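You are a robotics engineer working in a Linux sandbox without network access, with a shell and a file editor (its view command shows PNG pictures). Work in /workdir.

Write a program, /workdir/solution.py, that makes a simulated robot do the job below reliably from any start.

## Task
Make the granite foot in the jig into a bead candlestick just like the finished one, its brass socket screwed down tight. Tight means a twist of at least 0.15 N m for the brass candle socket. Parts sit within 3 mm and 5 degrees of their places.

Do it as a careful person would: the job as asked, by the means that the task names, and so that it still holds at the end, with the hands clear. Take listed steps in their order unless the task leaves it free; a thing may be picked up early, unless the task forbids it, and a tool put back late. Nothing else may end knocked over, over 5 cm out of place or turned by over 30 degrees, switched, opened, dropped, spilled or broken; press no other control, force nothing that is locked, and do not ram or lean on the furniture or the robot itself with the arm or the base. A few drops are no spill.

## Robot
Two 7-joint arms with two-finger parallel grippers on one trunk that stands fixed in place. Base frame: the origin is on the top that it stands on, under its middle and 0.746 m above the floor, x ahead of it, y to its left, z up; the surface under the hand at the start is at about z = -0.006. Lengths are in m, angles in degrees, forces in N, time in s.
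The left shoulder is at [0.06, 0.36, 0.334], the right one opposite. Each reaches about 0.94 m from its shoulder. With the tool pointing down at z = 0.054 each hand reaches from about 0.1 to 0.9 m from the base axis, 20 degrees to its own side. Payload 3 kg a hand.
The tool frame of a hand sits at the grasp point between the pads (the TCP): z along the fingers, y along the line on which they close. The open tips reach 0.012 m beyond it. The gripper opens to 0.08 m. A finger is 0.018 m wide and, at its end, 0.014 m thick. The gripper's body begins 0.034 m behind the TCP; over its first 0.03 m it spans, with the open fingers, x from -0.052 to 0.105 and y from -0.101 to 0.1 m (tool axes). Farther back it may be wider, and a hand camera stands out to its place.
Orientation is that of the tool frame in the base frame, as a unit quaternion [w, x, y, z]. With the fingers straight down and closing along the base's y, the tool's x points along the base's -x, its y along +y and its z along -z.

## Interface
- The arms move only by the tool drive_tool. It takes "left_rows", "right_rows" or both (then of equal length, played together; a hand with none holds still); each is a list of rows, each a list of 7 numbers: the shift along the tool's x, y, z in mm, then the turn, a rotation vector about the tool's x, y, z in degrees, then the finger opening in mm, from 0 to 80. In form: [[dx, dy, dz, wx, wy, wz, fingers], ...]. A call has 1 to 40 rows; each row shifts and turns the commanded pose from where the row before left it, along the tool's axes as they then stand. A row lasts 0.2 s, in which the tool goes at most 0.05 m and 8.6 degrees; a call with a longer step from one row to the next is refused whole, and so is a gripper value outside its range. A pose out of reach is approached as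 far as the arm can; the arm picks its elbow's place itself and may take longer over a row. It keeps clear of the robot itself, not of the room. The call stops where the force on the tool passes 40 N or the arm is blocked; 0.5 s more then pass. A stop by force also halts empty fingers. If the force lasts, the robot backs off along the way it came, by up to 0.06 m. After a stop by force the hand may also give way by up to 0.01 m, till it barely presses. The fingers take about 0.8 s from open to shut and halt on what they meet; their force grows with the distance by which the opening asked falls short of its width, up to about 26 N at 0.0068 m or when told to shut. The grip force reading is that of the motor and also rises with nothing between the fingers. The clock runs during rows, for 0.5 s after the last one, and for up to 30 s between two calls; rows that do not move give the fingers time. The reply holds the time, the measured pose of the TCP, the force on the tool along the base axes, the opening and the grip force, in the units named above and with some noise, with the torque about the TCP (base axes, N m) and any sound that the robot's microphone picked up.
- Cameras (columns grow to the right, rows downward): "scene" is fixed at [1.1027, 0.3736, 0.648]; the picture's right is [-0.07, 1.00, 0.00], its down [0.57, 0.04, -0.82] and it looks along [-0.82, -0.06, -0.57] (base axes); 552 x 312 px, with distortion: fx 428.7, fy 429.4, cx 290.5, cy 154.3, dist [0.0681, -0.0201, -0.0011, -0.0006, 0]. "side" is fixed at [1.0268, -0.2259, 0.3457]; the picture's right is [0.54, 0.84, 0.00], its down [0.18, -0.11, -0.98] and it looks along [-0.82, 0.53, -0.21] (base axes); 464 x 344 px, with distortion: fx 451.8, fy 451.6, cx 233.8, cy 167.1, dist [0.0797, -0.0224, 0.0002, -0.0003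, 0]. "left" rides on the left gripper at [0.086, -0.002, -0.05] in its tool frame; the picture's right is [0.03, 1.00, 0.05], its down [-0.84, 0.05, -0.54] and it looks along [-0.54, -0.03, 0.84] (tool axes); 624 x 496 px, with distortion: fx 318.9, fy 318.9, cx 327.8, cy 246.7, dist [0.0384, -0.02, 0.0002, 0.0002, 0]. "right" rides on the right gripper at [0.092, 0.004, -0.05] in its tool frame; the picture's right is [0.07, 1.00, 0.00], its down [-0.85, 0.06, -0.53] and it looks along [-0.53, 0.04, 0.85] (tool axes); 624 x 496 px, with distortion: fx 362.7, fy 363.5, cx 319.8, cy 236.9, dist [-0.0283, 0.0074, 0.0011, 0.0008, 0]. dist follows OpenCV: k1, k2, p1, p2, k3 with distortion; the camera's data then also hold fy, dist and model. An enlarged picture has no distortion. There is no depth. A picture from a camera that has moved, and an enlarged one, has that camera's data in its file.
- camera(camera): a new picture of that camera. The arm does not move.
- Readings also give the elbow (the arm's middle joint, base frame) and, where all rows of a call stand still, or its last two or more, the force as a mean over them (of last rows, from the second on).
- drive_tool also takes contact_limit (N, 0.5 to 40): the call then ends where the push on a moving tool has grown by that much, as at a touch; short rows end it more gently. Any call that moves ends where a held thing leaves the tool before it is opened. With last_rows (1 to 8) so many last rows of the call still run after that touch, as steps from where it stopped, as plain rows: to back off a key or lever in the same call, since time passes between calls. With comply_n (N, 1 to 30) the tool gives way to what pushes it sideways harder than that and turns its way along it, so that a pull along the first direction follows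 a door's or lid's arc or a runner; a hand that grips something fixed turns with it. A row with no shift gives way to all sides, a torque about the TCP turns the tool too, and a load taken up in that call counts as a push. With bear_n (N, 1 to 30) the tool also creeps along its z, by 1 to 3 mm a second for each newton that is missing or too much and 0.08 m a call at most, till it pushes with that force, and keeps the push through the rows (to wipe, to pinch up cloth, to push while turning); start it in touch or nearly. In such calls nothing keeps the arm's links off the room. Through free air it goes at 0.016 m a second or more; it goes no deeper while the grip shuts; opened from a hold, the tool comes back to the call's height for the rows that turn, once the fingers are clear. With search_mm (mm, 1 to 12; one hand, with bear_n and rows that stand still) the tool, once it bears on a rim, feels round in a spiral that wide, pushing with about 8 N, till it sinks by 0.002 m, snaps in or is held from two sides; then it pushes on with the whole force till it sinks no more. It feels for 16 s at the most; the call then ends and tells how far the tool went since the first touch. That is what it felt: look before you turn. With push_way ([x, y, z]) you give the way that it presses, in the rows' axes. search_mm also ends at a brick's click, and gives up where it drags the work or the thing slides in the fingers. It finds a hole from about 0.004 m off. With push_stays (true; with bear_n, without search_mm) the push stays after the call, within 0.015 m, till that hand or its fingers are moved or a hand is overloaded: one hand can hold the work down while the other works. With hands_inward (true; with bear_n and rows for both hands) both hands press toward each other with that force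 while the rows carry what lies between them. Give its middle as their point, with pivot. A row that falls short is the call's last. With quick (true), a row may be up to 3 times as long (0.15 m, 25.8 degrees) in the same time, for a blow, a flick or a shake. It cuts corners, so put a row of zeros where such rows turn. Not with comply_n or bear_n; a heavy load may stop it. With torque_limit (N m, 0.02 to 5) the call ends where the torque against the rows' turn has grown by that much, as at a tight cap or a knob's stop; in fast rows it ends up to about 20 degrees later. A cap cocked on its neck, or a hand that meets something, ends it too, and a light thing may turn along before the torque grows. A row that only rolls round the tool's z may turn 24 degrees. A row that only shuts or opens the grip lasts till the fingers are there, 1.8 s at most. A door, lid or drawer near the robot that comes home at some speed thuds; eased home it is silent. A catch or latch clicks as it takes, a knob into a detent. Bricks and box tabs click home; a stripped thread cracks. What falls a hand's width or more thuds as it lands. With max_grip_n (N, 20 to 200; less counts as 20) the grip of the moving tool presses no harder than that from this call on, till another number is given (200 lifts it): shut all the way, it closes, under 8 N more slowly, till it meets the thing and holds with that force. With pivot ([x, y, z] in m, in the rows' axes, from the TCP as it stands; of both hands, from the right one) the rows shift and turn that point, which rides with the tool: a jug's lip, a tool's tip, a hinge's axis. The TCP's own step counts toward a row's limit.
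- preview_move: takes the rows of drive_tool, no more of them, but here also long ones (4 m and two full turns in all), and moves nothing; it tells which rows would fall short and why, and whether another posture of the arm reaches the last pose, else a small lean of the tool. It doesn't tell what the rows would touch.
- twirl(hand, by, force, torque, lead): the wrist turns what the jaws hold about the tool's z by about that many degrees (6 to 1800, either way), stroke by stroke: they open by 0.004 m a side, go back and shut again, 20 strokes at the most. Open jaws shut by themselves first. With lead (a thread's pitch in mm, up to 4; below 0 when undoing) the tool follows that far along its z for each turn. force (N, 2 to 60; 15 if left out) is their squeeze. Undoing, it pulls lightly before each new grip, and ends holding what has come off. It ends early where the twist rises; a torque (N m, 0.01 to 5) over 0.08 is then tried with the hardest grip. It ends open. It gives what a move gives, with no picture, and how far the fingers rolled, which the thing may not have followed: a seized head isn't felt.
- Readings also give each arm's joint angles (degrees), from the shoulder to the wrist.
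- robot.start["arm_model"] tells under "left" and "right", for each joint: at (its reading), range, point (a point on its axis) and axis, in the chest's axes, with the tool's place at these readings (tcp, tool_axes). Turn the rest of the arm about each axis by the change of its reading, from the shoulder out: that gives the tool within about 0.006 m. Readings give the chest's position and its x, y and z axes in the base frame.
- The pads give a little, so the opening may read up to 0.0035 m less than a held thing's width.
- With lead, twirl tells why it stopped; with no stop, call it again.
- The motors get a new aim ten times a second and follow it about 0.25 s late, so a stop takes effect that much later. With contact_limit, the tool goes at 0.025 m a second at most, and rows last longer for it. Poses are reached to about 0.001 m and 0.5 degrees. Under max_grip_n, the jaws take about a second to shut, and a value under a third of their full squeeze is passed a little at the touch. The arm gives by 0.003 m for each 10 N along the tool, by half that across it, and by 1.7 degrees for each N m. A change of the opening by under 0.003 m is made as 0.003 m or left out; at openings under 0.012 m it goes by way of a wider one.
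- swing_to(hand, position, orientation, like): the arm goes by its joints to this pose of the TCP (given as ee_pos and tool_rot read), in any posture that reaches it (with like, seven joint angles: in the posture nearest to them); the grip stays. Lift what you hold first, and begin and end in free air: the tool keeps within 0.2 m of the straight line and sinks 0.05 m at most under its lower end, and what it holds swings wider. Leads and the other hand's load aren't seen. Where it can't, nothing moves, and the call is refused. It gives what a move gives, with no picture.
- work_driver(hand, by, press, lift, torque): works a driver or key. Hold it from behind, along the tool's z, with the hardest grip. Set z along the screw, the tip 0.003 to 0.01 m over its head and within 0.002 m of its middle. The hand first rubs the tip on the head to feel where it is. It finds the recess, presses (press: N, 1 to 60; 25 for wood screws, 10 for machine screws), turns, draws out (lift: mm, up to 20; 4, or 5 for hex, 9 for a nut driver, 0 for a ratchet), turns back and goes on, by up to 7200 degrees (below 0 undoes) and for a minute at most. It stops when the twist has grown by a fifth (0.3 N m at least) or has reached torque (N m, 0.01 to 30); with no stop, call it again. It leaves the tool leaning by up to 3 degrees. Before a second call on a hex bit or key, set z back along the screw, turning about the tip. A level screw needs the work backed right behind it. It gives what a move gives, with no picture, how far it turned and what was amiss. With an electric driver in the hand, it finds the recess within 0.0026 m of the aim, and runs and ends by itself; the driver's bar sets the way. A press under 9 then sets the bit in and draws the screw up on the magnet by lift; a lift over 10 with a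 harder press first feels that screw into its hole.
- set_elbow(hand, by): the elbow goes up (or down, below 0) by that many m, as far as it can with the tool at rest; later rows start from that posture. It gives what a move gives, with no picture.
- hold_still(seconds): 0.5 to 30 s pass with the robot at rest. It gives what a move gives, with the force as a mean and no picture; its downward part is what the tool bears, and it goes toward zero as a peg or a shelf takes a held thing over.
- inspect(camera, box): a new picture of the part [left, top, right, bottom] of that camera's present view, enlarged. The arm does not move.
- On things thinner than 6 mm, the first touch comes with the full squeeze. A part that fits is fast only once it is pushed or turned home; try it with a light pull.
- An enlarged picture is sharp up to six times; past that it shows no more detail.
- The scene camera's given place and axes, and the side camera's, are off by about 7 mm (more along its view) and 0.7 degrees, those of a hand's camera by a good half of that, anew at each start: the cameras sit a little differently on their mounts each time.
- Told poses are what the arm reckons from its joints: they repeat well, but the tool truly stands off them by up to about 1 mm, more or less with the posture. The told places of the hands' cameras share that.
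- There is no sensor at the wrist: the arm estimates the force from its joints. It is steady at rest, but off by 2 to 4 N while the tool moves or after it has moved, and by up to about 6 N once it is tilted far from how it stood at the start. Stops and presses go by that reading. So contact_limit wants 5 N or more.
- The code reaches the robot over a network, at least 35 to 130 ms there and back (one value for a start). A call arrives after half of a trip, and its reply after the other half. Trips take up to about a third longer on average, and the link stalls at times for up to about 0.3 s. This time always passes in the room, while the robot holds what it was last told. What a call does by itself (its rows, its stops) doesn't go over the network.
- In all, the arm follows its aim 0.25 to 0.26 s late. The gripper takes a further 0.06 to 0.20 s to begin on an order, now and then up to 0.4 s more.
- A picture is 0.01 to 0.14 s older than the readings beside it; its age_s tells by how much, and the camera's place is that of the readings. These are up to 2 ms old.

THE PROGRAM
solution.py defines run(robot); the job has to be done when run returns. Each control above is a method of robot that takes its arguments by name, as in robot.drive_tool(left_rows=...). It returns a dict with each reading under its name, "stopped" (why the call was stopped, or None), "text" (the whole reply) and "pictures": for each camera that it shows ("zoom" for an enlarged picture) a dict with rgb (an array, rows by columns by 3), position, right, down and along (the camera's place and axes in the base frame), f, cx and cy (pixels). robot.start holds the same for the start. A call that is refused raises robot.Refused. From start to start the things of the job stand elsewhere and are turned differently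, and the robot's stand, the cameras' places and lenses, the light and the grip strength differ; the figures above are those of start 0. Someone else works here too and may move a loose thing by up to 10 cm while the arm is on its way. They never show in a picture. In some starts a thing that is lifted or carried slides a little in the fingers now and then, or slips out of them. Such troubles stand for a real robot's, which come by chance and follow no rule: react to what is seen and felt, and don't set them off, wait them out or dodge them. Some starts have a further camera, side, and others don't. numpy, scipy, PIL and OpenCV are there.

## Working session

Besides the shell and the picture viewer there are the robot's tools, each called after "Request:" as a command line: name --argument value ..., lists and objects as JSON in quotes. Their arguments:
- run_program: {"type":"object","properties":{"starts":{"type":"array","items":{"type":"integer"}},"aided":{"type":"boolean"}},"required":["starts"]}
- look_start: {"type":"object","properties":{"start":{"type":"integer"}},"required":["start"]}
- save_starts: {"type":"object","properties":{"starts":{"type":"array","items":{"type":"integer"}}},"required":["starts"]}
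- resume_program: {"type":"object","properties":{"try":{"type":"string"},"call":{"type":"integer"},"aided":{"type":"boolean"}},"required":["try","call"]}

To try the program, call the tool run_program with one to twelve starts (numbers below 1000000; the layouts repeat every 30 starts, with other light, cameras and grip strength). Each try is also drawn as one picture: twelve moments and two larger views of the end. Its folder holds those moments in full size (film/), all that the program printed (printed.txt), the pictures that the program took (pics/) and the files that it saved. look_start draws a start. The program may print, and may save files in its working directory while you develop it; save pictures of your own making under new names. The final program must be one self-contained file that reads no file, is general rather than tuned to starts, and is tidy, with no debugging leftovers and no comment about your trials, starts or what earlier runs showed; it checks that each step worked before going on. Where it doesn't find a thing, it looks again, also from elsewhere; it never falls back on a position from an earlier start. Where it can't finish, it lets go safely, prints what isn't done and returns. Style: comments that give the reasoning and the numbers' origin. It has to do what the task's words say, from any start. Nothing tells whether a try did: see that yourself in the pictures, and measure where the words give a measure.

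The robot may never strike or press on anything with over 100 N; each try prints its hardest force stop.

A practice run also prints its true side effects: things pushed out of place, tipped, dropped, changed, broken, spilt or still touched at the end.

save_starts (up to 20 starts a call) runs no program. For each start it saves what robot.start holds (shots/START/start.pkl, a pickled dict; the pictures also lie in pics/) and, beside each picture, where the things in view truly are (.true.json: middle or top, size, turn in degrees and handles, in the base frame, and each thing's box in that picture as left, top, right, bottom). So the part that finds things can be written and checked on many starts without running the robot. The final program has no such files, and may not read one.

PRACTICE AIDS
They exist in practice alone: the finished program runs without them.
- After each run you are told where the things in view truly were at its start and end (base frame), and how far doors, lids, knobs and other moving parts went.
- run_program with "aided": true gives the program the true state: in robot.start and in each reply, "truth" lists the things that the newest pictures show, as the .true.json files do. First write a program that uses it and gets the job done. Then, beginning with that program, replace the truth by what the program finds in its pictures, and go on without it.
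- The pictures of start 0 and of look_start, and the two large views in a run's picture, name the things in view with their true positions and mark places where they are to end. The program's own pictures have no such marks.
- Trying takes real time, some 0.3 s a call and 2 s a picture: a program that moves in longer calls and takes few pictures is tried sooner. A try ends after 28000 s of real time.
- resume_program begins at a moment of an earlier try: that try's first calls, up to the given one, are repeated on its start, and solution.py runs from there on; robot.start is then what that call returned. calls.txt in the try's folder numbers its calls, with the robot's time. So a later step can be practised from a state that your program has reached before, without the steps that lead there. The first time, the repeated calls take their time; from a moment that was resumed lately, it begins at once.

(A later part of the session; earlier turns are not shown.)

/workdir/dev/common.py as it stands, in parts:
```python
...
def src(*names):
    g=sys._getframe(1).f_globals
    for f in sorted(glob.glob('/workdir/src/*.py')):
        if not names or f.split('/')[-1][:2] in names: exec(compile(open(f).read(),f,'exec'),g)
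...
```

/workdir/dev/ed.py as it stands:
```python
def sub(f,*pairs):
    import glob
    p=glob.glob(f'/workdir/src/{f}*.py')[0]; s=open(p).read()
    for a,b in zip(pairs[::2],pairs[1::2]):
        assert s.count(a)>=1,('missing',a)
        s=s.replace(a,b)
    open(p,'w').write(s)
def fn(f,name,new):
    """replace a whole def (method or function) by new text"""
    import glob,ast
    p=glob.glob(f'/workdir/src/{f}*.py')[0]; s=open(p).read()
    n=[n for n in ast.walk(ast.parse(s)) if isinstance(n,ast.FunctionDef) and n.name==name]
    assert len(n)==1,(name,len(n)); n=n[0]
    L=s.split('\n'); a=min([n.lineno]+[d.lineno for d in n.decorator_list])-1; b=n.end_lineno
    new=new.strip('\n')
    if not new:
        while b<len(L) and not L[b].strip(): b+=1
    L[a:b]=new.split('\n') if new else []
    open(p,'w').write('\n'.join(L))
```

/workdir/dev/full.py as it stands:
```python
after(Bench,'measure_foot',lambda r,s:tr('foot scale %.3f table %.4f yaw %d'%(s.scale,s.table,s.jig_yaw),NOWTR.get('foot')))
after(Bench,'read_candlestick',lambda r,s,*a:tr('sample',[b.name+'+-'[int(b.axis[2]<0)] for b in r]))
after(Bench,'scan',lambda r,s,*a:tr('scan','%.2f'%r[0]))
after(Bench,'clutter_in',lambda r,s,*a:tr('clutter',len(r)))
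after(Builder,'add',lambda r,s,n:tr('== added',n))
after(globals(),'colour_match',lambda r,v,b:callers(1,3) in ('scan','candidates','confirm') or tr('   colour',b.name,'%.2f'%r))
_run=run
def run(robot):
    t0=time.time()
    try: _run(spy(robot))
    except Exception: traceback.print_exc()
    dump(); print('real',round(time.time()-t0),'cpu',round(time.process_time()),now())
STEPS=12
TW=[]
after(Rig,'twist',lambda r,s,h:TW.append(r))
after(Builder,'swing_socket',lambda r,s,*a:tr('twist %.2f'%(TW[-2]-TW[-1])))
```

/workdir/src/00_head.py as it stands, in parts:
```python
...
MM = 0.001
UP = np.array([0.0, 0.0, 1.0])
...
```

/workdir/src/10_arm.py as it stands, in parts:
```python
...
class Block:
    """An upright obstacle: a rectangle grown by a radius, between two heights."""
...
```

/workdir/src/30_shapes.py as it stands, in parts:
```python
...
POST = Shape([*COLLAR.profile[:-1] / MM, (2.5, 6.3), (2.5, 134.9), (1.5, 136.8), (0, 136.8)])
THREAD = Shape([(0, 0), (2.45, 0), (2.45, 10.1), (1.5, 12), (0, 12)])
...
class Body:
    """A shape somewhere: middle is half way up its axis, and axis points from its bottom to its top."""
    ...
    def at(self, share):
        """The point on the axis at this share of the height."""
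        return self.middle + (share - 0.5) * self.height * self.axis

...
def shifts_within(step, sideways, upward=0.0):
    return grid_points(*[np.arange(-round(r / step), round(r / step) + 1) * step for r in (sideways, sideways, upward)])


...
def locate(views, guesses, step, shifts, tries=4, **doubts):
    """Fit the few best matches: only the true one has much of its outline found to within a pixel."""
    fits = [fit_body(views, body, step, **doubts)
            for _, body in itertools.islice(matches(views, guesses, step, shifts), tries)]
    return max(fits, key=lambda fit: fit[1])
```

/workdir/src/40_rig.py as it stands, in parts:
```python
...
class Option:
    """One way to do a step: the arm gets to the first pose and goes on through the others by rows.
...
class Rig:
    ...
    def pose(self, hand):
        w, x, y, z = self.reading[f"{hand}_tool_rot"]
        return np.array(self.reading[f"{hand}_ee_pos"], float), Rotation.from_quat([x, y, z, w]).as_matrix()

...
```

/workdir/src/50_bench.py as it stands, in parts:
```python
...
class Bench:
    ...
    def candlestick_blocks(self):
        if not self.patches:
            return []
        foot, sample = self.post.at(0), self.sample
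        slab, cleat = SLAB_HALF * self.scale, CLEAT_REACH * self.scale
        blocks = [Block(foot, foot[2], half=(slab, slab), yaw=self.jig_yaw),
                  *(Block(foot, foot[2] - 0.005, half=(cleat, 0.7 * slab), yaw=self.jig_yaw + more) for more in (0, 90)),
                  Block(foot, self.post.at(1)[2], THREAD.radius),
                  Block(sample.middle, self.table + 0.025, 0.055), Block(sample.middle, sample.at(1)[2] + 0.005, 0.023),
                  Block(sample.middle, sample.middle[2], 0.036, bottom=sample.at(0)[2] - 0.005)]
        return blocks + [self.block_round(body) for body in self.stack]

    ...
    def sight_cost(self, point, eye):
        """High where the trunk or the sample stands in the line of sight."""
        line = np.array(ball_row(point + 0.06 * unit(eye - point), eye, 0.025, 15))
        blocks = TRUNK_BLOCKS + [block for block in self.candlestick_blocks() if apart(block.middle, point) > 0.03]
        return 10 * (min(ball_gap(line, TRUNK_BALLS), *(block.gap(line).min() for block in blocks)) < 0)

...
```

View /workdir/view/log.png

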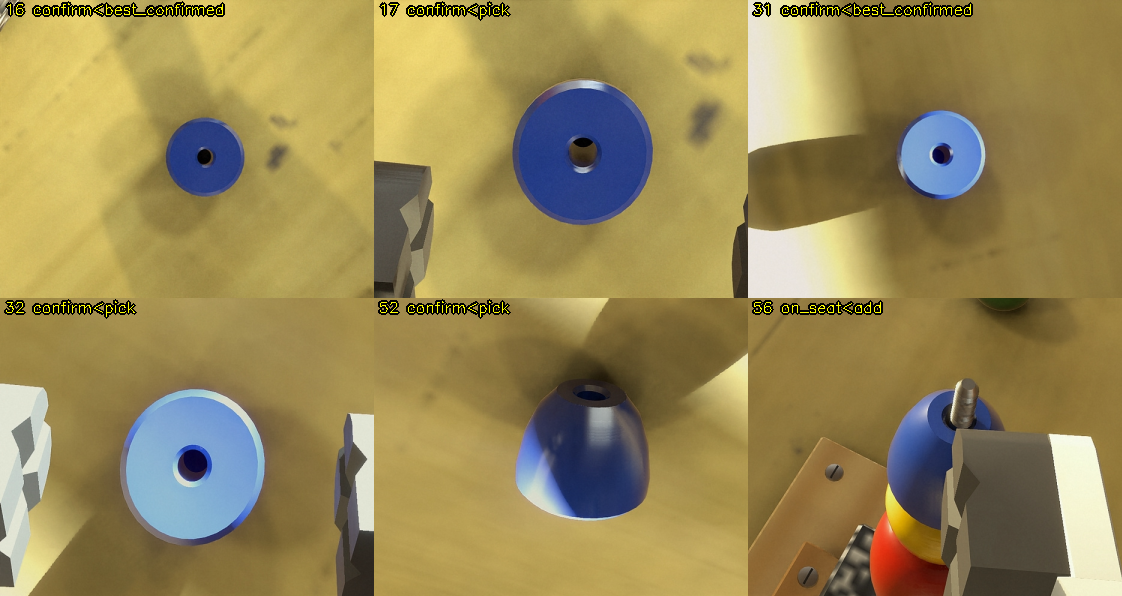

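```bash
cd /workdir; ./build.sh; awk 'length>120{print FILENAME":"FNR": "$0}' src/*.py; python - <<'EOF'
import re
s=open('/workdir/solution.py').read()
for m in re.finditer(r'\n{4,}',s): print('blank run at line',s[:m.start()].count('\n')+1)
EOF
python -m pyflakes solution.py 2>&1 | head; cat build.sh; sed -n 1,55p src/10_arm.py; sed -n 232,310p src/10_arm.py
```

```text
2174 solution.py
src/35_find.py:145:     thread = Body("thread", THREAD, collar.at(0) + (POST.height - THREAD.height / 2) * collar.scale * UP, UP, collar.scale)
src/50_bench.py:51:                   *(Block(foot, foot[2] - 0.005, half=(cleat, 0.7 * slab), yaw=self.jig_yaw + more) for more in (0, 90)),
src/50_bench.py:146:                 options.append(Option(room, [pose], 12 * further + self.sight_cost(point, pose[0]) + self.rig.rng.random(), yaw))
src/60_job.py:316:         thread, found = locate(views, [thread], 0.4 * MM, shifts_within(0.4 * MM, 4 * MM, 1.6 * MM), 8, shift=(3, 3, 1), grow=0.02)
blank run at line 78
blank run at line 571
python3.13: No module named pyflakes
#!/bin/bash
cd /workdir
if [ -z "$1" ]; then cat src/*.py > solution.py; else cat src/*.py dev/debug.py dev/$1.py > solution.py; fi
python -c "import solution" && (python -m pyflakes solution.py 2>/dev/null | head -20; wc -l solution.py)


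# ---------------------------------------------------------------------------
# The arms: kinematics, clearance and free ways
# ---------------------------------------------------------------------------
# The robot's own moves ignore the room, so the program works out postures and ways itself.

SHOULDER = {"left": np.array([0.06, 0.36, 0.334]), "right": np.array([0.06, -0.36, 0.334])}
# The axes in arm_model are those of a Franka Panda. These are its modified Denavit-Hartenberg
# rows (a, d, alpha), ending at the TCP, and the way from readings to its angles.
LINKS = [(0, 0, 0), (0, 0, -90), (0, 0.316, 90), (0.0825, 0, 90),
         (-0.0825, 0.384, -90), (0, 0, 90), (0.088, 0.207, 90)]
JOINT_SIGN = {"left": np.array([-1, 1, -1, -1, -1, -1, -1]), "right": np.array([1, 1, 1, -1, 1, -1, 1])}
JOINT_ZERO = np.array([0, 0, 0, 0, 0, 180, 180])
JOINT_LOW = np.array([-164, -99, -164, 6, -164, -33, -209])
JOINT_HIGH = np.array([164, 99, 164, 174, 164, 179, 119])


def link_frames(hand, joints):
    """The seven links' 4 x 4 frames for each posture; the last is the tool's."""
    angles = np.radians(np.atleast_2d(joints) * JOINT_SIGN[hand] + JOINT_ZERO)
    frame, frames = np.eye(4), []
    frame[:3, 3] = SHOULDER[hand]
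    for (a, d, alpha), angle in zip(LINKS, angles.T):
        ca, sa, c, s = np.cos(np.radians(alpha)), np.sin(np.radians(alpha)), np.cos(angle), np.sin(angle)
        step = np.tile([[0, 0, 0, a], [0, 0, -sa, -sa * d], [0, 0, ca, ca * d], [0, 0, 0, 1]], (len(c), 1, 1))
        step[:, :3, 0] = np.column_stack([c, s * ca, s * sa])
        step[:, :3, 1] = np.column_stack([-s, c * ca, c * sa])
        frame = frame @ step
        frames.append(frame)
    return np.stack(frames, 1)


def joint_room(joints):
    """Degrees left to the nearest end of a joint's range."""
    return np.minimum(joints - JOINT_LOW, JOINT_HIGH - joints).min(-1)


def postures_for(hand, position, rotation):
    """The postures that reach a pose, in closed form, for every third degree of the last joint."""
    q7 = np.radians(np.arange(JOINT_LOW[6], JOINT_HIGH[6], 3.0) * JOINT_SIGN[hand][6] + 180)[:, None]
    x6 = rotation[:, 0] * np.cos(q7) - rotation[:, 1] * np.sin(q7)
    y6 = -rotation[:, 2]
    wrist = position + 0.207 * y6 - 0.088 * x6 - SHOULDER[hand]
    upper, fore = np.hypot(0.316, 0.0825), np.hypot(0.384, 0.0825)

    def dot(a, b):
        return (a * b).sum(1, keepdims=True)

    found = []
    with np.errstate(invalid="ignore"):
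        # The distance from shoulder to wrist sets the elbow's angle ...
        q4 = (np.arccos((upper ** 2 + fore ** 2 - dot(wrist, wrist)) / (2 * upper * fore))
              + np.arctan2(0.316, 0.0825) + np.arctan2(0.384, 0.0825) - 2 * np.pi)
        across = 0.0825 * np.cos(q4) + 0.316 * np.sin(q4) - 0.0825

JOINT_WEIGHT = np.array([1, 1, 1, 1, 0.7, 0.7, 0.4])   # roughly how far each joint throws the hand
ALIKE = 20              # postures nearer than this are much the same
DRAWN_IN = (-72, 0, 150, 0, 102)    # joints 2 to 6 with the hand 0.17 m from the shoulder's axis
TRAVEL_GAP = 0.025


def joint_distance(a, b):
    return np.linalg.norm((a - b) * JOINT_WEIGHT, axis=-1)


def ordinary_postures(rng, count):
    """Random ones with the elbow up and the fingers about down. Swings to odd postures often go astray."""
    joints = rng.uniform([-150, -60, -25, 70, -40, -40, -180], [150, 30, 25, 160, 40, 40, 90], (count, 7))
    joints[:, 5] += 170 - joints[:, 1] - joints[:, 3]
    return joints[joint_room(joints) > 12]


def find_way(room, start, goal, shunned, rng):
    """Postures joined by free straight lines in joint space (RRT-Connect, then shortcuts)."""
    ends = np.array([start, goal])
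    end_gaps = room.gap(ends)

    def free_part(first, last):
        line = np.linspace(first, last, int(joint_distance(first, last) / 3) + 2)
        # Near an end that is tight itself, the way only has to be about as clear as that end.
        away = joint_distance(line[:, None], ends)
        needed = np.minimum((end_gaps - 2 * MM + 0.4 * MM * np.maximum(away - 10, 0)).min(1), TRAVEL_GAP)
        for posture in shunned:
            needed[joint_distance(line, posture) < min(ALIKE, 0.7 * joint_distance(ends, posture).min())] = np.inf
        for at in range(1, len(line), 24):
            blocked = np.flatnonzero(room.gap(line[at:at + 24]) < needed[at:at + 24])
            if len(blocked):
                return line[max(at + blocked[0] - 2, 0)], False
        return last, True

    def grow(tree, target):
        branch = min(tree, key=lambda way: joint_distance(way[-1], target))
        reached, arrived = free_part(branch[-1], target)
        tree.append(branch + [reached])
        return reached, arrived

    trees = [[[start]], [[goal]]]
    joined = grow(trees[0], goal)[1]
    for attempt in range(300):
        if joined:
            break
        side = attempt % 2
        targets, node = ordinary_postures(rng, 24), trees[side][rng.integers(len(trees[side]))][-1]
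        if attempt % 3 == 1:        # some joints change, from a posture that is already reached
            targets = node + (targets - node) * rng.random(targets.shape) * (rng.random(targets.shape) < 0.6)
        elif attempt % 3 == 2:      # the arm is drawn in, as it has to be to pass the mast
            targets[:, :6] = [node[0], *DRAWN_IN]
        reached, _ = grow(trees[side], targets[room.gap(targets).argmax()])
        joined = grow(trees[1 - side], reached)[1]
    if not joined:
        raise Setback(f"there is no free way for the {room.hand} arm")
    way = trees[0][-1] + trees[1][-1][-2::-1]
    for _ in range(3):
        points = [point for a, b in zip(way, way[1:]) for point in np.linspace(a, b, 3, endpoint=False)] + way[-1:]
        way = [points.pop()]
        while points:
            index = next((i for i in range(len(points) - 1) if free_part(way[-1], points[i])[1]), len(points) - 1)
            way.append(points[index])
            del points[index:]
    return way[::-1]


def short_legs(hand, way):
    """The ends of a way's legs, halved where they bow or dip much: there swing_to would pick a way of its own."""
    for first, last in zip(way, way[1:]):
        path = link_frames(hand, np.linspace(first, last, 9))[:, 6, :3, 3]
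        if (np.abs(last - first).max() > 100 or path[:, 2].min() < path[[0, -1], 2].min() - 0.02
                or np.linalg.norm(path - np.linspace(path[0], path[-1], 9), axis=1).max() > 0.1):
            yield from short_legs(hand, [first, (first + last) / 2, last])
        else:
            yield last
```

```bash
cd /workdir; ls runs | tail -3; awk 'length>120{print FILENAME":"FNR}' src/*.py; cat src/20_vision.py
```

```text
041_start91
042_start91
043_start88
src/35_find.py:145
src/50_bench.py:51
src/50_bench.py:146
src/60_job.py:316
# ---------------------------------------------------------------------------
# Pictures and edge fitting
# ---------------------------------------------------------------------------

class View:
    """One picture with its camera. The rows of axes are right, down and along."""

    def __init__(self, picture, mount_error=(0,) * 6):
        self.rgb = np.ascontiguousarray(picture["rgb"], np.uint8)
        self.told_eye = np.array(picture["position"], float)
        self.told_axes = Rotation.from_matrix([picture["right"], picture["down"], picture["along"]]).as_matrix()
        self.correct(np.array(mount_error, float))
        self.focal = np.array([picture["f"], picture.get("fy") or picture["f"]], float)
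        self.middle = np.array([picture["cx"], picture["cy"]], float)
        dist = picture.get("dist")
        self.dist = np.zeros(5) if dist is None else np.array(dist, float)
        self.size = np.array(self.rgb.shape[1::-1])
        self.covered = np.zeros(self.rgb.shape[:2], np.uint8)
        self._edges = {}

    def correct(self, mount_error):
        """mount_error is a shift and a rotation vector, both in the camera's told axes."""
        self.eye = self.told_eye + mount_error[:3] @ self.told_axes
        self.axes = Rotation.from_rotvec(mount_error[3:]).as_matrix().T @ self.told_axes

    def _distort(self, xy):
        k1, k2, p1, p2, k3 = self.dist
        x, y = xy[..., 0], xy[..., 1]
        r2 = np.minimum(x * x + y * y, 2.0)     # the polynomial folds back far outside the picture
        gain = 1 + r2 * (k1 + r2 * (k2 + r2 * k3))
        return np.stack([x * gain + 2 * p1 * x * y + p2 * (r2 + 2 * x * x),
                         y * gain + p1 * (r2 + 2 * y * y) + 2 * p2 * x * y], -1)

    def project(self, points):
        local = (np.asarray(points, float) - self.eye) @ self.axes.T
        xy = local[..., :2] / np.maximum(local[..., 2:], 1e-4)
        return (self._distort(xy) if self.dist.any() else xy) * self.focal + self.middle

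    def rays(self, pixels):
        seen = (np.asarray(pixels, float) - self.middle) / self.focal
        xy = seen.copy()
        for _ in range(6):
            xy += seen - self._distort(xy)
        return unit(np.concatenate([xy, np.ones_like(xy[..., :1])], -1) @ self.axes)

    def on_level(self, pixels, z):
        """Where the rays through these pixels meet the horizontal plane at height z."""
        rays = self.rays(pixels)
        return self.eye + rays * ((z - self.eye[2]) / np.minimum(rays[..., 2:], -1e-3))

    def holds(self, pixels, border=2):
        return np.all((pixels >= border) & (pixels <= self.size - 1 - border), -1)

    def cover(self, corners):
        """Mark what a convex thing in front of the camera hides."""
        hull = cv2.convexHull(np.clip(self.project(corners), -9000, 9000).astype(np.int32))
        cv2.fillConvexPoly(self.covered, hull, 1)

    def shows(self, points):
        pixels = self.project(points)
        return self.holds(pixels) & (sample(self.covered, pixels) == 0)

    def pixels_per_metre(self, point):
        return self.focal[0] / max((np.asarray(point) - self.eye) @ self.axes[2], 1e-3)

    def colours(self, points):
        return sample(self.rgb, self.project(points)).astype(float)

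    def edges(self, blur):
        """Per pixel: cosine and sine of twice the edge normal's angle, and the edge's strength.
        Doubling the angle drops the edge's sign, which depends on light and background."""
        if blur not in self._edges:
            # The square root evens out contrast between shade and sunlight.
            image = cv2.GaussianBlur(np.sqrt(self.rgb.astype(np.float32) + 12), (0, 0), blur)
            gx = cv2.Scharr(image, -1, 1, 0) * (blur / 32)
            gy = cv2.Scharr(image, -1, 0, 1) * (blur / 32)
            c, s = (gx * gx - gy * gy).sum(2), 2 * (gx * gy).sum(2)
            power = np.hypot(c, s) + 1e-9
            self._edges[blur] = np.dstack([c / power, s / power, np.sqrt(power)])
        return self._edges[blur]


FAINT_EDGE = 0.12       # strength of a step of about four grey levels, a little over the grain


def sample(image, pixels):
    """Bilinear samples of an image at pixel places of any shape."""
    flat = np.asarray(pixels, np.float32).reshape(-1, 2)
    padded = np.resize(flat, (len(flat) // 1024 + 1, 1024, 2))     # remap wants a modest 2-D map
    values = cv2.remap(image, padded, None, cv2.INTER_LINEAR)
    return values.reshape(-1, *image.shape[2:])[:len(flat)].reshape(*pixels.shape[:-1], *image.shape[2:])


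def outline_in(view, points, tangents):
    """Pixels and picture normals of model edges."""
    pixels = view.project(points)
    along = unit(view.project(points + 1e-4 * tangents) - pixels)
    return pixels, along[..., ::-1] * [1, -1]


def alignment(view, pixels, normals, blur):
    """How well the picture's edges run along the model's (-1 to 1), and their strength."""
    found = sample(view.edges(blur), pixels)
    nx, ny = normals[..., 0], normals[..., 1]
    return found[..., 0] * (nx * nx - ny * ny) + found[..., 1] * 2 * nx * ny, found[..., 2]


def agreement(view, points, normals, shifts, blur):
    """Support for each point of an outline at each shift: near 1 on the real thing,
    about 0 on clutter or a bare top. The shifts are taken in batches to keep the arrays small."""
    batches = []
    for batch in np.array_split(shifts, len(shifts) // 500 + 1):
        aligned, strength = alignment(view, view.project(points + batch[:, None]), np.float32(normals), blur)
        batches.append(aligned * (aligned * strength) ** 2 / (strength ** 2 + FAINT_EDGE ** 2))
    return np.vstack(batches)


def by_sector(pixels, values):
    """Means of values along an outline, for each sixth of the way round it."""
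    if len(pixels) < 12:
        return []
    sectors = np.arctan2(*(pixels - pixels.mean(0)).T) // (np.pi / 3)
    return [values[..., sectors == sector].mean(-1) for sector in np.unique(sectors) if (sectors == sector).sum() > 2]


def all_round(sectors, floor):
    """Their geometric mean: one strong edge, or a match in one picture of two, then counts for little."""
    return np.exp(np.log(np.maximum(sectors, 0) + floor).mean(0)) - floor


def nearest_edges(view, pixels, normals, reach):
    """Offset along each normal to the like-running edges within about reach pixels,
    and a weight (0 to 1) that says how surely there is one."""
    blur = 1.0 if reach < 3 else 1.6
    step = max(0.5, reach / 8)
    offsets = np.arange(-2.5 * reach - step, 2.5 * reach + 1.5 * step, step)
    places = pixels[:, None] + offsets[:, None] * normals[:, None]
    aligned, strength = alignment(view, places, normals[:, None], blur)
    before, here, after = strength[:, :-2], strength[:, 1:-1], strength[:, 2:]
    peak = (here > before) & (here >= after) & view.holds(places[:, 1:-1])
    at = offsets[1:-1] + step * np.clip(0.5 * (after - before) / (2 * here - before - after + 1e-9), -0.5, 0.5)
    weight = (peak * np.maximum(aligned[:, 1:-1], 0) ** 4 * here ** 2 / (here ** 2 + FAINT_EDGE ** 2)
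              * np.exp(-0.5 * (at / reach) ** 2))
    share = weight ** 2
    return (share * at).sum(1) / (share.sum(1) + 1e-12), weight.max(1)


def fit_edges(views, model, place, spread, reaches):
    """Pull a model's edges onto those of the pictures (Gauss-Newton with a narrowing search).

    model(x, view) gives the visible edge points and tangents in the model's own frame and
    place(x, points, view) puts them into the room. The parameters x start at zero, with spread as
    their prior standard deviation. reaches are the search widths in metres, one per round.
    Returns x and the share of the outline that was found."""
    spread = np.asarray(spread, float)
    x, found = np.zeros(len(spread)), 0.0
    for reach in reaches:
        normal_matrix, pull, sectors = np.eye(len(x)), -x / spread, []
        for view in views:
            own, tangents = model(x, view)
            if len(own) == 0:
                continue
            points = place(x, own, view)
            pixels, normals = outline_in(view, points, place(x, own + tangents, view) - points)
            width = max(0.9, reach * view.pixels_per_metre(points.mean(0)))
            offset, weight = nearest_edges(view, pixels, normals, width)
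            slopes = np.column_stack([
                ((view.project(place(x + nudge, own, view)) - pixels) * normals).sum(1) / 0.01
                for nudge in np.diag(spread * 0.01)])
            trust = weight / (0.7 * width) ** 2
            normal_matrix += slopes.T @ (slopes * trust[:, None])
            pull += slopes.T @ (offset * trust)
            sectors += by_sector(pixels, weight)
        if not sectors:
            return x, 0.0
        x, found = x + spread * np.linalg.solve(normal_matrix, pull), all_round(sectors, 0.02)
    return x, found


def narrowing(first, last):
    """Search widths that shrink by about a third per round, with a repeat at the end."""
    rounds = max(2, int(np.log(first / last) / np.log(1.45)) + 2)
    return [*np.geomspace(first, last, rounds), last]




def common_features(first, second):
    """Pixels in two pictures from above that show the same small marks."""
    sift = cv2.SIFT_create(600, contrastThreshold=0.02)
    keys, descriptions = zip(*(sift.detectAndCompute(view.rgb, None) for view in (first, second)))
    if not all(keys):
        return np.zeros((2, 0, 2))
    matches = cv2.BFMatcher(crossCheck=True).match(*descriptions)
    pixels = np.array([[keys[0][m.queryIdx].pt for m in matches], [keys[1][m.trainIdx].pt for m in matches]])
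    return pixels[:, np.linalg.norm(first.on_level(pixels[0], 0) - second.on_level(pixels[1], 0), axis=1) < 0.04]
```

```bash
cd /workdir/dev; cat > e.py <<'EOF'
from ed import *
import glob,re
sub('35','''    thread = Body("thread", THREAD, collar.at(0) + (POST.height - THREAD.height / 2) * collar.scale * UP, UP, collar.scale)
''','''    middle = collar.at(0) + (POST.height - THREAD.height / 2) * collar.scale * UP
    thread = Body("thread", THREAD, middle, UP, collar.scale)
''')
sub('50','''        blocks = [Block(foot, foot[2], half=(slab, slab), yaw=self.jig_yaw),
                  *(Block(foot, foot[2] - 0.005, half=(cleat, 0.7 * slab), yaw=self.jig_yaw + more) for more in (0, 90)),
''','''        blocks = [Block(foot, foot[2], half=(slab, slab), yaw=self.jig_yaw),
                  Block(foot, foot[2] - 0.005, half=(cleat, 0.7 * slab), yaw=self.jig_yaw),
                  Block(foot, foot[2] - 0.005, half=(0.7 * slab, cleat), yaw=self.jig_yaw),
''','''                options.append(Option(room, [pose], 12 * further + self.sight_cost(point, pose[0]) + self.rig.rng.random(), yaw))
''','''                cost = 12 * further + self.sight_cost(point, pose[0]) + self.rig.rng.random()
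                options.append(Option(room, [pose], cost, yaw))
''')
sub('60','''        thread, found = locate(views, [thread], 0.4 * MM, shifts_within(0.4 * MM, 4 * MM, 1.6 * MM), 8, shift=(3, 3, 1), grow=0.02)
''','''        shifts = shifts_within(0.4 * MM, 4 * MM, 1.6 * MM)
        thread, found = locate(views, [thread], 0.4 * MM, shifts, 8, shift=(3, 3, 1), grow=0.02)
''')
for i,f in enumerate(sorted(glob.glob('/workdir/src/*.py'))):
    s=re.sub(r'\n{4,}','\n\n\n',open(f).read().strip('\n'))
    open(f,'w').write(('\n\n' if i else '')+s+'\n')
EOF
PYTHONPATH=. python e.py; cd ..; awk 'length>120{print FILENAME":"FNR}' src/*.py; sed -i 's/^STEPS=12/STEPS=16/' dev/full.py; ./build.sh full; df -h /workdir | tail -1
```

```text
2264 solution.py
/dev/vda        252G   11G   71G  14% /
```

Request:
run_program --starts '[93,94,95,96,97,98,99,100,104,105,106,108]' --aided true

```text
start 93: the program ran to its end; ended at 841 s after 425 calls; force stops 0; side effects: none; picture: runs/044_start93/film.png
truly, at the start (base frame, m): teal clay bead middle [0.232, -0.205, 0.008], turned -136.0 degrees; cream clay bead middle [0.375, -0.387, 0.005], turned -88.0 degrees; red clay bead middle [0.164, -0.233, 0.01], turned 174.0 degrees; yellow clay bead middle [0.189, -0.087, 0.006], turned -2.0 degrees; blue clay bead middle [0.29, -0.394, 0.006], turned 116.0 degrees; enamel drip pan middle [0.493, -0.236, 0.001], turned 29.0 degrees; brass candle socket middle [0.375, -0.18, 0.01], turned 132.0 degrees; finished candlestick middle [0.389, -0.535, 0.083], turned 162.0 degrees; sample sign middle [0.281, -0.57, 0.014], turned 117.0 degrees; purple clay bead middle [0.546, -0.484, 0.008], turned 106.0 degrees; green clay bead middle [0.463, -0.306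, 0.01], turned 86.0 degrees; granite foot middle [0.325, -0.268, 0.081], turned 136.0 degrees
truly, at the end (base frame, m): teal clay bead middle [0.324, -0.268, 0.043], turned 175.0 degrees; cream clay bead middle [0.324, -0.268, 0.065], turned -106.0 degrees; red clay bead middle [0.325, -0.268, 0.089], turned -163.0 degrees; yellow clay bead middle [0.325, -0.268, 0.114], turned 76.0 degrees; blue clay bead middle [0.325, -0.268, 0.136], turned 89.0 degrees; enamel drip pan middle [0.325, -0.268, 0.152], turned 7.0 degrees; brass candle socket middle [0.325, -0.268, 0.168], turned -87.0 degrees
The candlestick is built and its socket is tight.
real 1623 cpu 192 841/152

start 94: the program ran to its end; ended at 1089 s after 544 calls; force stops 0; side effects: none; picture: runs/044_start94/film.png
truly, at the start (base frame, m): teal clay bead middle [0.193, -0.091, 0.004], turned 70.0 degrees; cream clay bead middle [0.047, -0.078, 0.002], turned 180.0 degrees; red clay bead middle [0.243, -0.054, 0.006], turned 99.0 degrees; yellow clay bead middle [0.222, 0.048, 0.003], turned -118.0 degrees; blue clay bead middle [0.068, 0.199, 0.002], turned -21.0 degrees; enamel drip pan middle [-0.076, -0.122, -0.003], turned 123.0 degrees; brass candle socket middle [0.06, 0.075, 0.006], turned 72.0 degrees; letter e block middle [0.578, 0.346, 0.003], turned 51.0 degrees; letter y block middle [0.525, 0.399, 0.003], turned 44.0 degrees; letter d block middle [0.67, 0.361, 0.004], turned 33.0 degrees; letter h block middle [0.575, 0.447, 0.003], turned 39.0 degrees; letter o block middle [0.468, 0.465, 0.003], turned 45.0 degrees; letter s block middle [0.522, 0.501, 0.007], turned -137.0 degrees; letter a block middle [0.645, 0.502, 0.004], turned 40.0 degrees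; letter d block middle [0.581, 0.579, 0.004], turned -110.0 degrees
truly, at the end (base frame, m): teal clay bead middle [0.148, -0.009, 0.039], turned 82.0 degrees; cream clay bead middle [0.147, -0.008, 0.062], turned 172.0 degrees; red clay bead middle [0.147, -0.008, 0.086], turned 82.0 degrees; yellow clay bead middle [0.147, -0.009, 0.111], turned -158.0 degrees; blue clay bead middle [0.147, -0.009, 0.133], turned 14.0 degrees; enamel drip pan middle [0.147, -0.008, 0.149], turned -31.0 degrees; brass candle socket middle [0.148, -0.008, 0.165], turned 4.0 degrees
Setback: could not get into place to look from the side: there is no free way for the left arm.
Setback: the rod's tip is not seen clearly.
Setback: the socket is not seen down on the pan.
Setback: the socket is not seen down on the pan.
Setback: the socket is not seen down on the pan.
Setback: the socket is not seen down on the pan.
Stopped because the socket is not seen down on the pan. Not done: final check.
real 1877 cpu 283 1088/178

start 95: the program ran to its end; ended at 795 s after 425 calls; force stops 0; side effects: none; picture: runs/044_start95/film.png
truly, at the start (base frame, m): teal clay bead middle [0.339, -0.428, 0.006], turned 91.0 degrees; cream clay bead middle [0.318, -0.337, 0.003], turned 48.0 degrees; red clay bead middle [0.604, -0.156, 0.008], turned 114.0 degrees; yellow clay bead middle [0.234, -0.289, 0.004], turned 27.0 degrees; blue clay bead middle [0.221, -0.191, 0.004], turned -14.0 degrees; enamel drip pan middle [0.432, -0.056, -0.001], turned 94.0 degrees; brass candle socket middle [0.266, -0.174, 0.007], turned 141.0 degrees; finished candlestick middle [0.492, -0.491, 0.083], turned 180.0 degrees; sample sign middle [0.399, -0.536, 0.011],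 turned 126.0 degrees; green clay bead middle [0.549, -0.318, 0.008], turned 148.0 degrees; purple clay bead middle [0.655, -0.391, 0.006], turned 125.0 degrees; granite foot middle [0.401, -0.248, 0.08], turned 142.0 degrees
truly, at the end (base frame, m): teal clay bead middle [0.401, -0.248, 0.041], turned 59.0 degrees; cream clay bead middle [0.401, -0.248, 0.064], turned 115.0 degrees; red clay bead middle [0.402, -0.248, 0.088], turned 55.0 degrees; yellow clay bead middle [0.401, -0.248, 0.113], turned -9.0 degrees; blue clay bead middle [0.401, -0.248, 0.135], turned -68.0 degrees; enamel drip pan middle [0.401, -0.248, 0.151], turned 96.0 degrees; brass candle socket middle [0.401, -0.248, 0.167], turned -46.0 degrees
Setback: the pan part is no longer where it was seen.
Setback: the left hand fell short of its aim.
The candlestick is built and its socket is tight.
real 1556 cpu 177 795/154

start 96: the program ran to its end; ended at 824 s after 410 calls; force stops 0; side effects: none; picture: runs/044_start96/film.png
truly, at the start (base frame, m): teal clay bead middle [0.361, 0.251, 0.003], turned 38.0 degrees; cream clay bead middle [0.306, -0.253, 0.001], turned -27.0 degrees; red clay bead middle [0.34, 0.082, 0.005], turned -59.0 degrees; yellow clay bead middle [0.338, -0.093, 0.002], turned -80.0 degrees; blue clay bead middle [0.271, -0.198, 0.002], turned 89.0 degrees; enamel drip pan middle [0.094, -0.066, -0.004], turned -102.0 degrees; brass candle socket middle [0.279, 0.076, 0.005], turned -122.0 degrees; finished candlestick middle [0.54, -0.068, 0.085], turned -111.0 degrees; sample sign middle [0.526, 0.144, 0.01], turned -61.0 degrees; purple clay bead middle [0.262, 0.286, 0.003], turned -94.0 degrees; swift leaflet middle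 [0.562, 0.534, 0.134], turned 174.0 degrees; granite foot middle [0.231, -0.047, 0.072], turned -96.0 degrees
truly, at the end (base frame, m): teal clay bead middle [0.232, -0.048, 0.036], turned -96.0 degrees; cream clay bead middle [0.232, -0.048, 0.057], turned -79.0 degrees; red clay bead middle [0.232, -0.048, 0.08], turned -83.0 degrees; yellow clay bead middle [0.231, -0.048, 0.104], turned -119.0 degrees; blue clay bead middle [0.232, -0.048, 0.124], turned 46.0 degrees; enamel drip pan middle [0.232, -0.048, 0.14], turned -93.0 degrees; brass candle socket middle [0.232, -0.048, 0.155], turned -30.0 degrees
The teal part slipped out of the fingers.
Setback: the pan part stopped 0.7 mm past the rod's tip.
The candlestick is built and its socket is tight.
real 1597 cpu 185 824/149

start 97: the program ran to its end; ended at 1386 s after 497 calls; force stops 0; side effects: none; picture: runs/044_start97/film.png
truly, at the start (base frame, m): teal clay bead middle [0.293, 0.085, 0.004], turned -38.0 degrees; cream clay bead middle [0.156, 0.103, 0.001], turned -21.0 degrees; red clay bead middle [0.474, -0.134, 0.005], turned -127.0 degrees; yellow clay bead middle [0.473, 0.077, 0.002], turned -8.0 degrees; blue clay bead middle [0.409, -0.18, 0.002], turned 76.0 degrees; enamel drip pan middle [0.318, 0.204, -0.004], turned 122.0 degrees; brass candle socket middle [0.114, -0.106, 0.005], turned 21.0 degrees; finished candlestick middle [0.558, -0.049, 0.085], turned -77.0 degrees; sample sign middle [0.571, 0.211, 0.011], turned -46.0 degrees; letter o block middle [0.424, -0.603, 0.002], turned -72.0 degrees; letter y block middle [0.337, -0.6, 0.003], turned -87.0 degrees; letter d block middle [0.536, -0.643, 0.003], turned -92.0 degrees; granite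 foot middle [0.282, -0.047, 0.08], turned -87.0 degrees
truly, at the end (base frame, m): teal clay bead middle [0.282, -0.046, 0.04], turned -32.0 degrees; cream clay bead middle [0.282, -0.047, 0.063], turned -119.0 degrees; red clay bead middle [0.282, -0.047, 0.088], turned -74.0 degrees; yellow clay bead middle [0.283, -0.047, 0.115], turned 41.0 degrees; blue clay bead middle [0.283, -0.046, 0.137], turned 69.0 degrees; enamel drip pan middle [0.283, -0.046, 0.154], turned 121.0 degrees; brass candle socket middle [0.021, -0.138, 0.004], turned -41.0 degrees
Setback: the socket part is no longer where it was seen.
Setback: could not get into place to grip the socket part: there is no free way for the right arm.
Setback: could not get into place to grip the socket part: there is no free way for the right arm.
Setback: could not get into place to grip the socket part: there is no free way for the right arm.
Setback: could not get into place to grip the socket part: there is no free way for the right arm.
Setback: could not get into place to grip the socket part: there is no free way for the right arm.
Setback: could not get into place to grip the socket part: there is no free way for the right arm.
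Setback: could not get into place to grip the socket part: there is no free way for the right arm.
Setback: could not get into place to grip the socket part: there is no free way for the right arm.
Setback: could not get into place to grip the socket part: there is no free way for the right arm.
Setback: could not get into place to grip the socket part: there is no free way for the right arm.
Setback: could not get into place to grip the socket part: there is no free way for the right arm.
Setback: could not get into place to grip the socket part: there is no free way for the right arm.
Setback: could not get into place to grip the socket part: there is no free way for the right arm.
Setback: could not get into place to grip the socket part: there is no free way for the right arm.
Setback: could not get into place to grip the socket part: there is no free way for the right arm.
Stopped because the socket part could not be put on. Not done: socket and its tightening, final check.
real 2639 cpu 1224 1386/204

start 98: the program ran to its end; ended at 775 s after 401 calls; force stops 0; side effects: none; picture: runs/044_start98/film.png
truly, at the start (base frame, m): teal clay bead middle [0.116, -0.237, 0.005], turned -2.0 degrees; cream clay bead middle [0.343, -0.219, 0.002], turned 137.0 degrees; red clay bead middle [0.25, -0.207, 0.007], turned 116.0 degrees; yellow clay bead middle [0.451, -0.276, 0.003], turned 120.0 degrees; blue clay bead middle [0.322, 0.037, 0.003], turned 82.0 degrees; enamel drip pan middle [0.177, 0.195, -0.002], turned 20.0 degrees; brass candle socket middle [0.304, -0.189, 0.006], turned 67.0 degrees; finished candlestick middle [0.516, -0.041, 0.085], turned -56.0 degrees; sample sign middle [0.569, 0.149, 0.012], turned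 -102.0 degrees; letter o block middle [0.369, -0.622, 0.009], turned 45.0 degrees; letter e block middle [0.192, -0.595, 0.004], turned -75.0 degrees; letter y block middle [0.265, -0.64, 0.003], turned -93.0 degrees; letter s block middle [0.337, -0.713, 0.012], turned -94.0 degrees; granite foot middle [0.266, -0.084, 0.08], turned -93.0 degrees; letter h block middle [0.262, -0.709, 0.003], turned -98.0 degrees; letter d block middle [0.143, -0.701, 0.003], turned -130.0 degrees
truly, at the end (base frame, m): teal clay bead middle [0.267, -0.085, 0.041], turned -92.0 degrees; cream clay bead middle [0.266, -0.084, 0.064], turned 83.0 degrees; red clay bead middle [0.266, -0.084, 0.089], turned -144.0 degrees; yellow clay bead middle [0.266, -0.084, 0.115], turned 37.0 degrees; blue clay bead middle [0.266, -0.084, 0.137], turned 110.0 degrees; enamel drip pan middle [0.266, -0.084, 0.154], turned 74.0 degrees; brass candle socket middle [0.266, -0.084, 0.17], turned -108.0 degrees
The candlestick is built and its socket is tight.
real 1579 cpu 173 775/146

start 99: the program ran to its end; ended at 766 s after 394 calls; force stops 0; side effects: none; picture: runs/044_start99/film.png
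truly, at the start (base frame, m): teal clay bead middle [0.318, -0.02, 0.005], turned -50.0 degrees; cream clay bead middle [0.474, -0.078, 0.003], turned 25.0 degrees; red clay bead middle [0.254, -0.182, 0.007], turned -44.0 degrees; yellow clay bead middle [0.519, -0.348, 0.004], turned -18.0 degrees; blue clay bead middle [0.454, -0.315, 0.004], turned -63.0 degrees; enamel drip pan middle [0.319, -0.237, -0.002], turned -6.0 degrees; brass candle socket middle [0.581, -0.066, 0.007], turned 169.0 degrees; green clay bead middle [0.52, -0.282, 0.007], turned 178.0 degrees; purple clay bead middle [0.627, -0.369, 0.005], turned -169.0 degrees; sample sign middle [0.431, -0.566, 0.012], turned 121.0 degrees; granite foot middle [0.407, -0.179, 0.076], turned 141.0 degrees; finished candlestick middle [0.213, -0.418, 0.09], turned 117.0 degrees
truly, at the end (base frame, m): teal clay bead middle [0.407, -0.179, 0.039], turned -21.0 degrees; cream clay bead middle [0.407, -0.179, 0.061], turned -5.0 degrees; red clay bead middle [0.407, -0.179, 0.084], turned -52.0 degrees; yellow clay bead middle [0.407, -0.179, 0.108], turned 20.0 degrees; blue clay bead middle [0.407, -0.179, 0.129], turned -84.0 degrees; enamel drip pan middle [0.407, -0.179, 0.144], turned -16.0 degrees; brass candle socket middle [0.407, -0.179, 0.16], turned -128.0 degrees
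Setback: the teal part is no longer where it was seen.
The candlestick is built and its socket is tight.
real 1435 cpu 161 765/144

start 100: the program ran to its end; ended at 2006 s after 945 calls; force stops 0; side effects: none; picture: runs/044_start100/film.png
truly, at the start (base frame, m): teal clay bead middle [0.387, -0.461, 0.011], turned -170.0 degrees; cream clay bead middle [0.542, -0.349, 0.008], turned -78.0 degrees; red clay bead middle [0.248, -0.321, 0.013], turned -157.0 degrees; yellow clay bead middle [0.209, -0.257, 0.009], turned 42.0 degrees; blue clay bead middle [0.282, -0.381, 0.009], turned -134.0 degrees; enamel drip pan middle [0.432, -0.11, 0.003], turned 21.0 degrees; brass candle socket middle [0.307, -0.174, 0.012], turned -172.0 degrees; sample sign middle [0.306, -0.55, 0.018], turned -157.0 degrees; purple clay bead middle [0.621, -0.475, 0.011], turned 136.0 degrees; finished candlestick middle [0.178, -0.474, 0.091], turned 160.0 degrees; green clay bead middle [0.526, -0.284, 0.013], turned 180.0 degrees; granite foot middle [0.359, -0.262, 0.088], turned 137.0 degrees
truly, at the end (base frame, m): teal clay bead middle [0.359, -0.261, 0.047], turned -160.0 degrees; cream clay bead middle [0.359, -0.262, 0.071], turned -9.0 degrees; red clay bead middle [0.192, -0.396, 0.013], turned -157.0 degrees; yellow clay bead middle [0.209, -0.257, 0.009], turned 42.0 degrees; blue clay bead middle [0.282, -0.381, 0.009], turned -134.0 degrees; enamel drip pan middle [0.432, -0.11, 0.003], turned 21.0 degrees; brass candle socket middle [0.307, -0.174, 0.012], turned -172.0 degrees
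Setback: the red part is no longer where it was seen.
Setback: could not get into place to grip the red part: the right arm would not swing there.
Setback: could not get into place to grip the red part: the arm would not get through.
Setback: could not get into place to grip the red part: there is no free way for the right arm.
Setback: could not get into place to grip the red part: the arm would not get through.
Setback: could not get into place to grip the red part: the arm would not get through.
Setback: could not get into place to grip the red part: the arm would not get through.
Setback: could not get into place to grip the red part: there is no free way for the left arm.
Setback: could not get into place to grip the red part: the right arm would not swing there.
Setback: could not get into place to grip the red part: the arm would not get through.
Setback: could not get into place to grip the red part: there is no free way for the left arm.
Setback: could not get into place to grip the red part: the arm would not get through.
Setback: could not get into place to grip the red part: the left arm would not swing there.
Setback: could not get into place to grip the red part: the right arm would not swing there.
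Setback: could not get into place to grip the red part: the arm would not get through.
Setback: could not get into place to grip the red part: the right arm would not swing there.
Stopped because the red part could not be put on. Not done: red, yellow, blue, pan, socket and its tightening, final check.
real 2372 cpu 564 2006/162

start 104: the program ran to its end; ended at 779 s after 394 calls; force stops 0; side effects: none; picture: runs/044_start104/film.png
truly, at the start (base frame, m): teal clay bead middle [0.481, -0.306, 0.005], turned -159.0 degrees; cream clay bead middle [0.238, -0.163, 0.002], turned -132.0 degrees; red clay bead middle [0.315, -0.107, 0.006], turned -154.0 degrees; yellow clay bead middle [0.239, -0.241, 0.003], turned -27.0 degrees; blue clay bead middle [0.631, -0.178, 0.003], turned 153.0 degrees; enamel drip pan middle [0.626, -0.44, -0.002], turned 97.0 degrees; brass candle socket middle [0.572, -0.345, 0.006], turned -40.0 degrees; finished candlestick middle [0.249, -0.446, 0.084], turned 145.0 degrees; sample sign middle [0.404, -0.558, 0.012], turned 163.0 degrees; green clay bead middle [0.53, -0.261, 0.006], turned 145.0 degrees; purple clay bead middle [0.668, -0.365, 0.005], turned 160.0 degrees; granite foot middle [0.399, -0.198, 0.076], turned 142.0 degrees
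truly, at the end (base frame, m): teal clay bead middle [0.399, -0.198, 0.038], turned -113.0 degrees; cream clay bead middle [0.4, -0.197, 0.061], turned -153.0 degrees; red clay bead middle [0.4, -0.197, 0.084], turned -167.0 degrees; yellow clay bead middle [0.4, -0.198, 0.108], turned -57.0 degrees; blue clay bead middle [0.399, -0.198, 0.13], turned 128.0 degrees; enamel drip pan middle [0.399, -0.198, 0.145], turned -13.0 degrees; brass candle socket middle [0.399, -0.198, 0.161], turned 81.0 degrees
Setback: the fingers shut to 0 mm, which is not the pan part's width.
The candlestick is built and its socket is tight.
real 1465 cpu 169 778/144

start 105: the program ran to its end; ended at 841 s after 483 calls; force stops 0; side effects: none; picture: runs/044_start105/film.png
truly, at the start (base frame, m): teal clay bead middle [0.365, 0.487, 0.009], turned -119.0 degrees; cream clay bead middle [0.093, 0.505, 0.005], turned -9.0 degrees; red clay bead middle [0.354, 0.419, 0.01], turned -65.0 degrees; yellow clay bead middle [0.416, 0.383, 0.006], turned 109.0 degrees; blue clay bead middle [0.251, 0.554, 0.006], turned -8.0 degrees; enamel drip pan middle [0.275, 0.662, 0.001], turned 17.0 degrees; brass candle socket middle [0.31, 0.325, 0.01], turned 54.0 degrees; green clay bead middle [0.176, 0.617, 0.01], turned -104.0 degrees; purple clay bead middle [0.278, 0.762, 0.009], turned -92.0 degrees; letter o block middle [0.34, -0.042, 0.014], turned 75.0 degrees; letter d block middle [0.429, -0.13, 0.007], turned -73.0 degrees; granite foot middle [0.224, 0.461, 0.085], turned -91.0 degrees
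truly, at the end (base frame, m): teal clay bead middle [0.225, 0.461, 0.045], turned 131.0 degrees; cream clay bead middle [0.225, 0.461, 0.068], turned -50.0 degrees; red clay bead middle [0.225, 0.461, 0.094], turned 48.0 degrees; yellow clay bead middle [0.225, 0.461, 0.12], turned 165.0 degrees; blue clay bead middle [0.225, 0.461, 0.142], turned -71.0 degrees; enamel drip pan middle [0.225, 0.461, 0.159], turned -16.0 degrees; brass candle socket middle [0.224, 0.461, 0.176], turned -40.0 degrees
Setback: the red part is no longer where it was seen.
The candlestick is built and its socket is tight.
real 1557 cpu 163 840/150

start 106: the program ran to its end; ended at 963 s after 424 calls; force stops 0; side effects: none; picture: runs/044_start106/film.png
truly, at the start (base frame, m): teal clay bead middle [0.407, 0.231, 0.01], turned -109.0 degrees; cream clay bead middle [0.282, -0.084, 0.007], turned -30.0 degrees; red clay bead middle [0.386, 0.183, 0.011], turned -34.0 degrees; yellow clay bead middle [0.191, 0.285, 0.008], turned -111.0 degrees; blue clay bead middle [0.162, 0.037, 0.008], turned -79.0 degrees; enamel drip pan middle [0.469, 0.158, 0.003], turned 97.0 degrees; brass candle socket middle [0.372, 0.308, 0.011], turned -44.0 degrees; finished candlestick middle [0.46, -0.058, 0.087], turned -106.0 degrees; sample sign middle [0.586, 0.149, 0.015], turned -171.0 degrees; green clay bead middle [0.277, 0.323, 0.011], turned -163.0 degrees; purple clay bead middle [0.474, 0.278, 0.01], turned 166.0 degrees
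truly, at the end (base frame, m): teal clay bead middle [0.231, 0.143, 0.044], turned -143.0 degrees; cream clay bead middle [0.231, 0.143, 0.066], turned 4.0 degrees; red clay bead middle [0.231, 0.143, 0.09], turned -2.0 degrees; yellow clay bead middle [0.231, 0.143, 0.114], turned -35.0 degrees; blue clay bead middle [0.231, 0.143, 0.136], turned -145.0 degrees; enamel drip pan middle [0.231, 0.143, 0.151], turned 115.0 degrees; brass candle socket middle [0.231, 0.143, 0.167], turned 114.0 degrees
Setback: not every bead of the candlestick is clear.
Setback: not every bead of the candlestick is clear.
The candlestick is built and its socket is tight.
real 1654 cpu 164 962/146

start 108: the program ran to its end; ended at 871 s after 431 calls; force stops 0; side effects: none; picture: runs/044_start108/film.png
truly, at the start (base frame, m): teal clay bead middle [0.172, 0.211, 0.009], turned -20.0 degrees; cream clay bead middle [0.362, 0.184, 0.006], turned 63.0 degrees; red clay bead middle [0.279, 0.113, 0.011], turned -153.0 degrees; yellow clay bead middle [0.289, -0.016, 0.007], turned 178.0 degrees; blue clay bead middle [0.108, -0.13, 0.007], turned 76.0 degrees; enamel drip pan middle [-0.092, -0.152, 0.002], turned -34.0 degrees; brass candle socket middle [0.115, -0.053, 0.01], turned -27.0 degrees; letter y block middle [0.528, 0.465, 0.009], turned 1.0 degrees; letter e block middle [0.616, 0.427, 0.009], turned 108.0 degrees; letter o block middle [0.473, 0.542, 0.014], turned -111.0 degrees; letter h block middle [0.585, 0.54, 0.009], turned 46.0 degrees; letter s block middle [0.526, 0.586, 0.013], turned -130.0 degrees; letter d block middle [0.672, 0.493, 0.009], turned -1.0 degrees
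truly, at the end (base frame, m): teal clay bead middle [0.218, 0.035, 0.042], turned 13.0 degrees; cream clay bead middle [0.218, 0.034, 0.063], turned 133.0 degrees; red clay bead middle [0.218, 0.034, 0.086], turned -131.0 degrees; yellow clay bead middle [0.217, 0.034, 0.109], turned -131.0 degrees; blue clay bead middle [0.217, 0.035, 0.13], turned 49.0 degrees; enamel drip pan middle [0.217, 0.034, 0.145], turned -145.0 degrees; brass candle socket middle [0.217, 0.034, 0.16], turned 25.0 degrees
Setback: could not get into place to put the pan part on the rod: there is no free way for the left arm.
Setback: could not get into place to put the pan part on the rod: there is no free way for the left arm.
Setback: could not get into place to put the pan part on the rod: there is no free way for the left arm.
Setback: could not get into place to put the pan part on the rod: the left arm would not swing there.
The candlestick is built and its socket is tight.
real 1683 cpu 274 870/147
```

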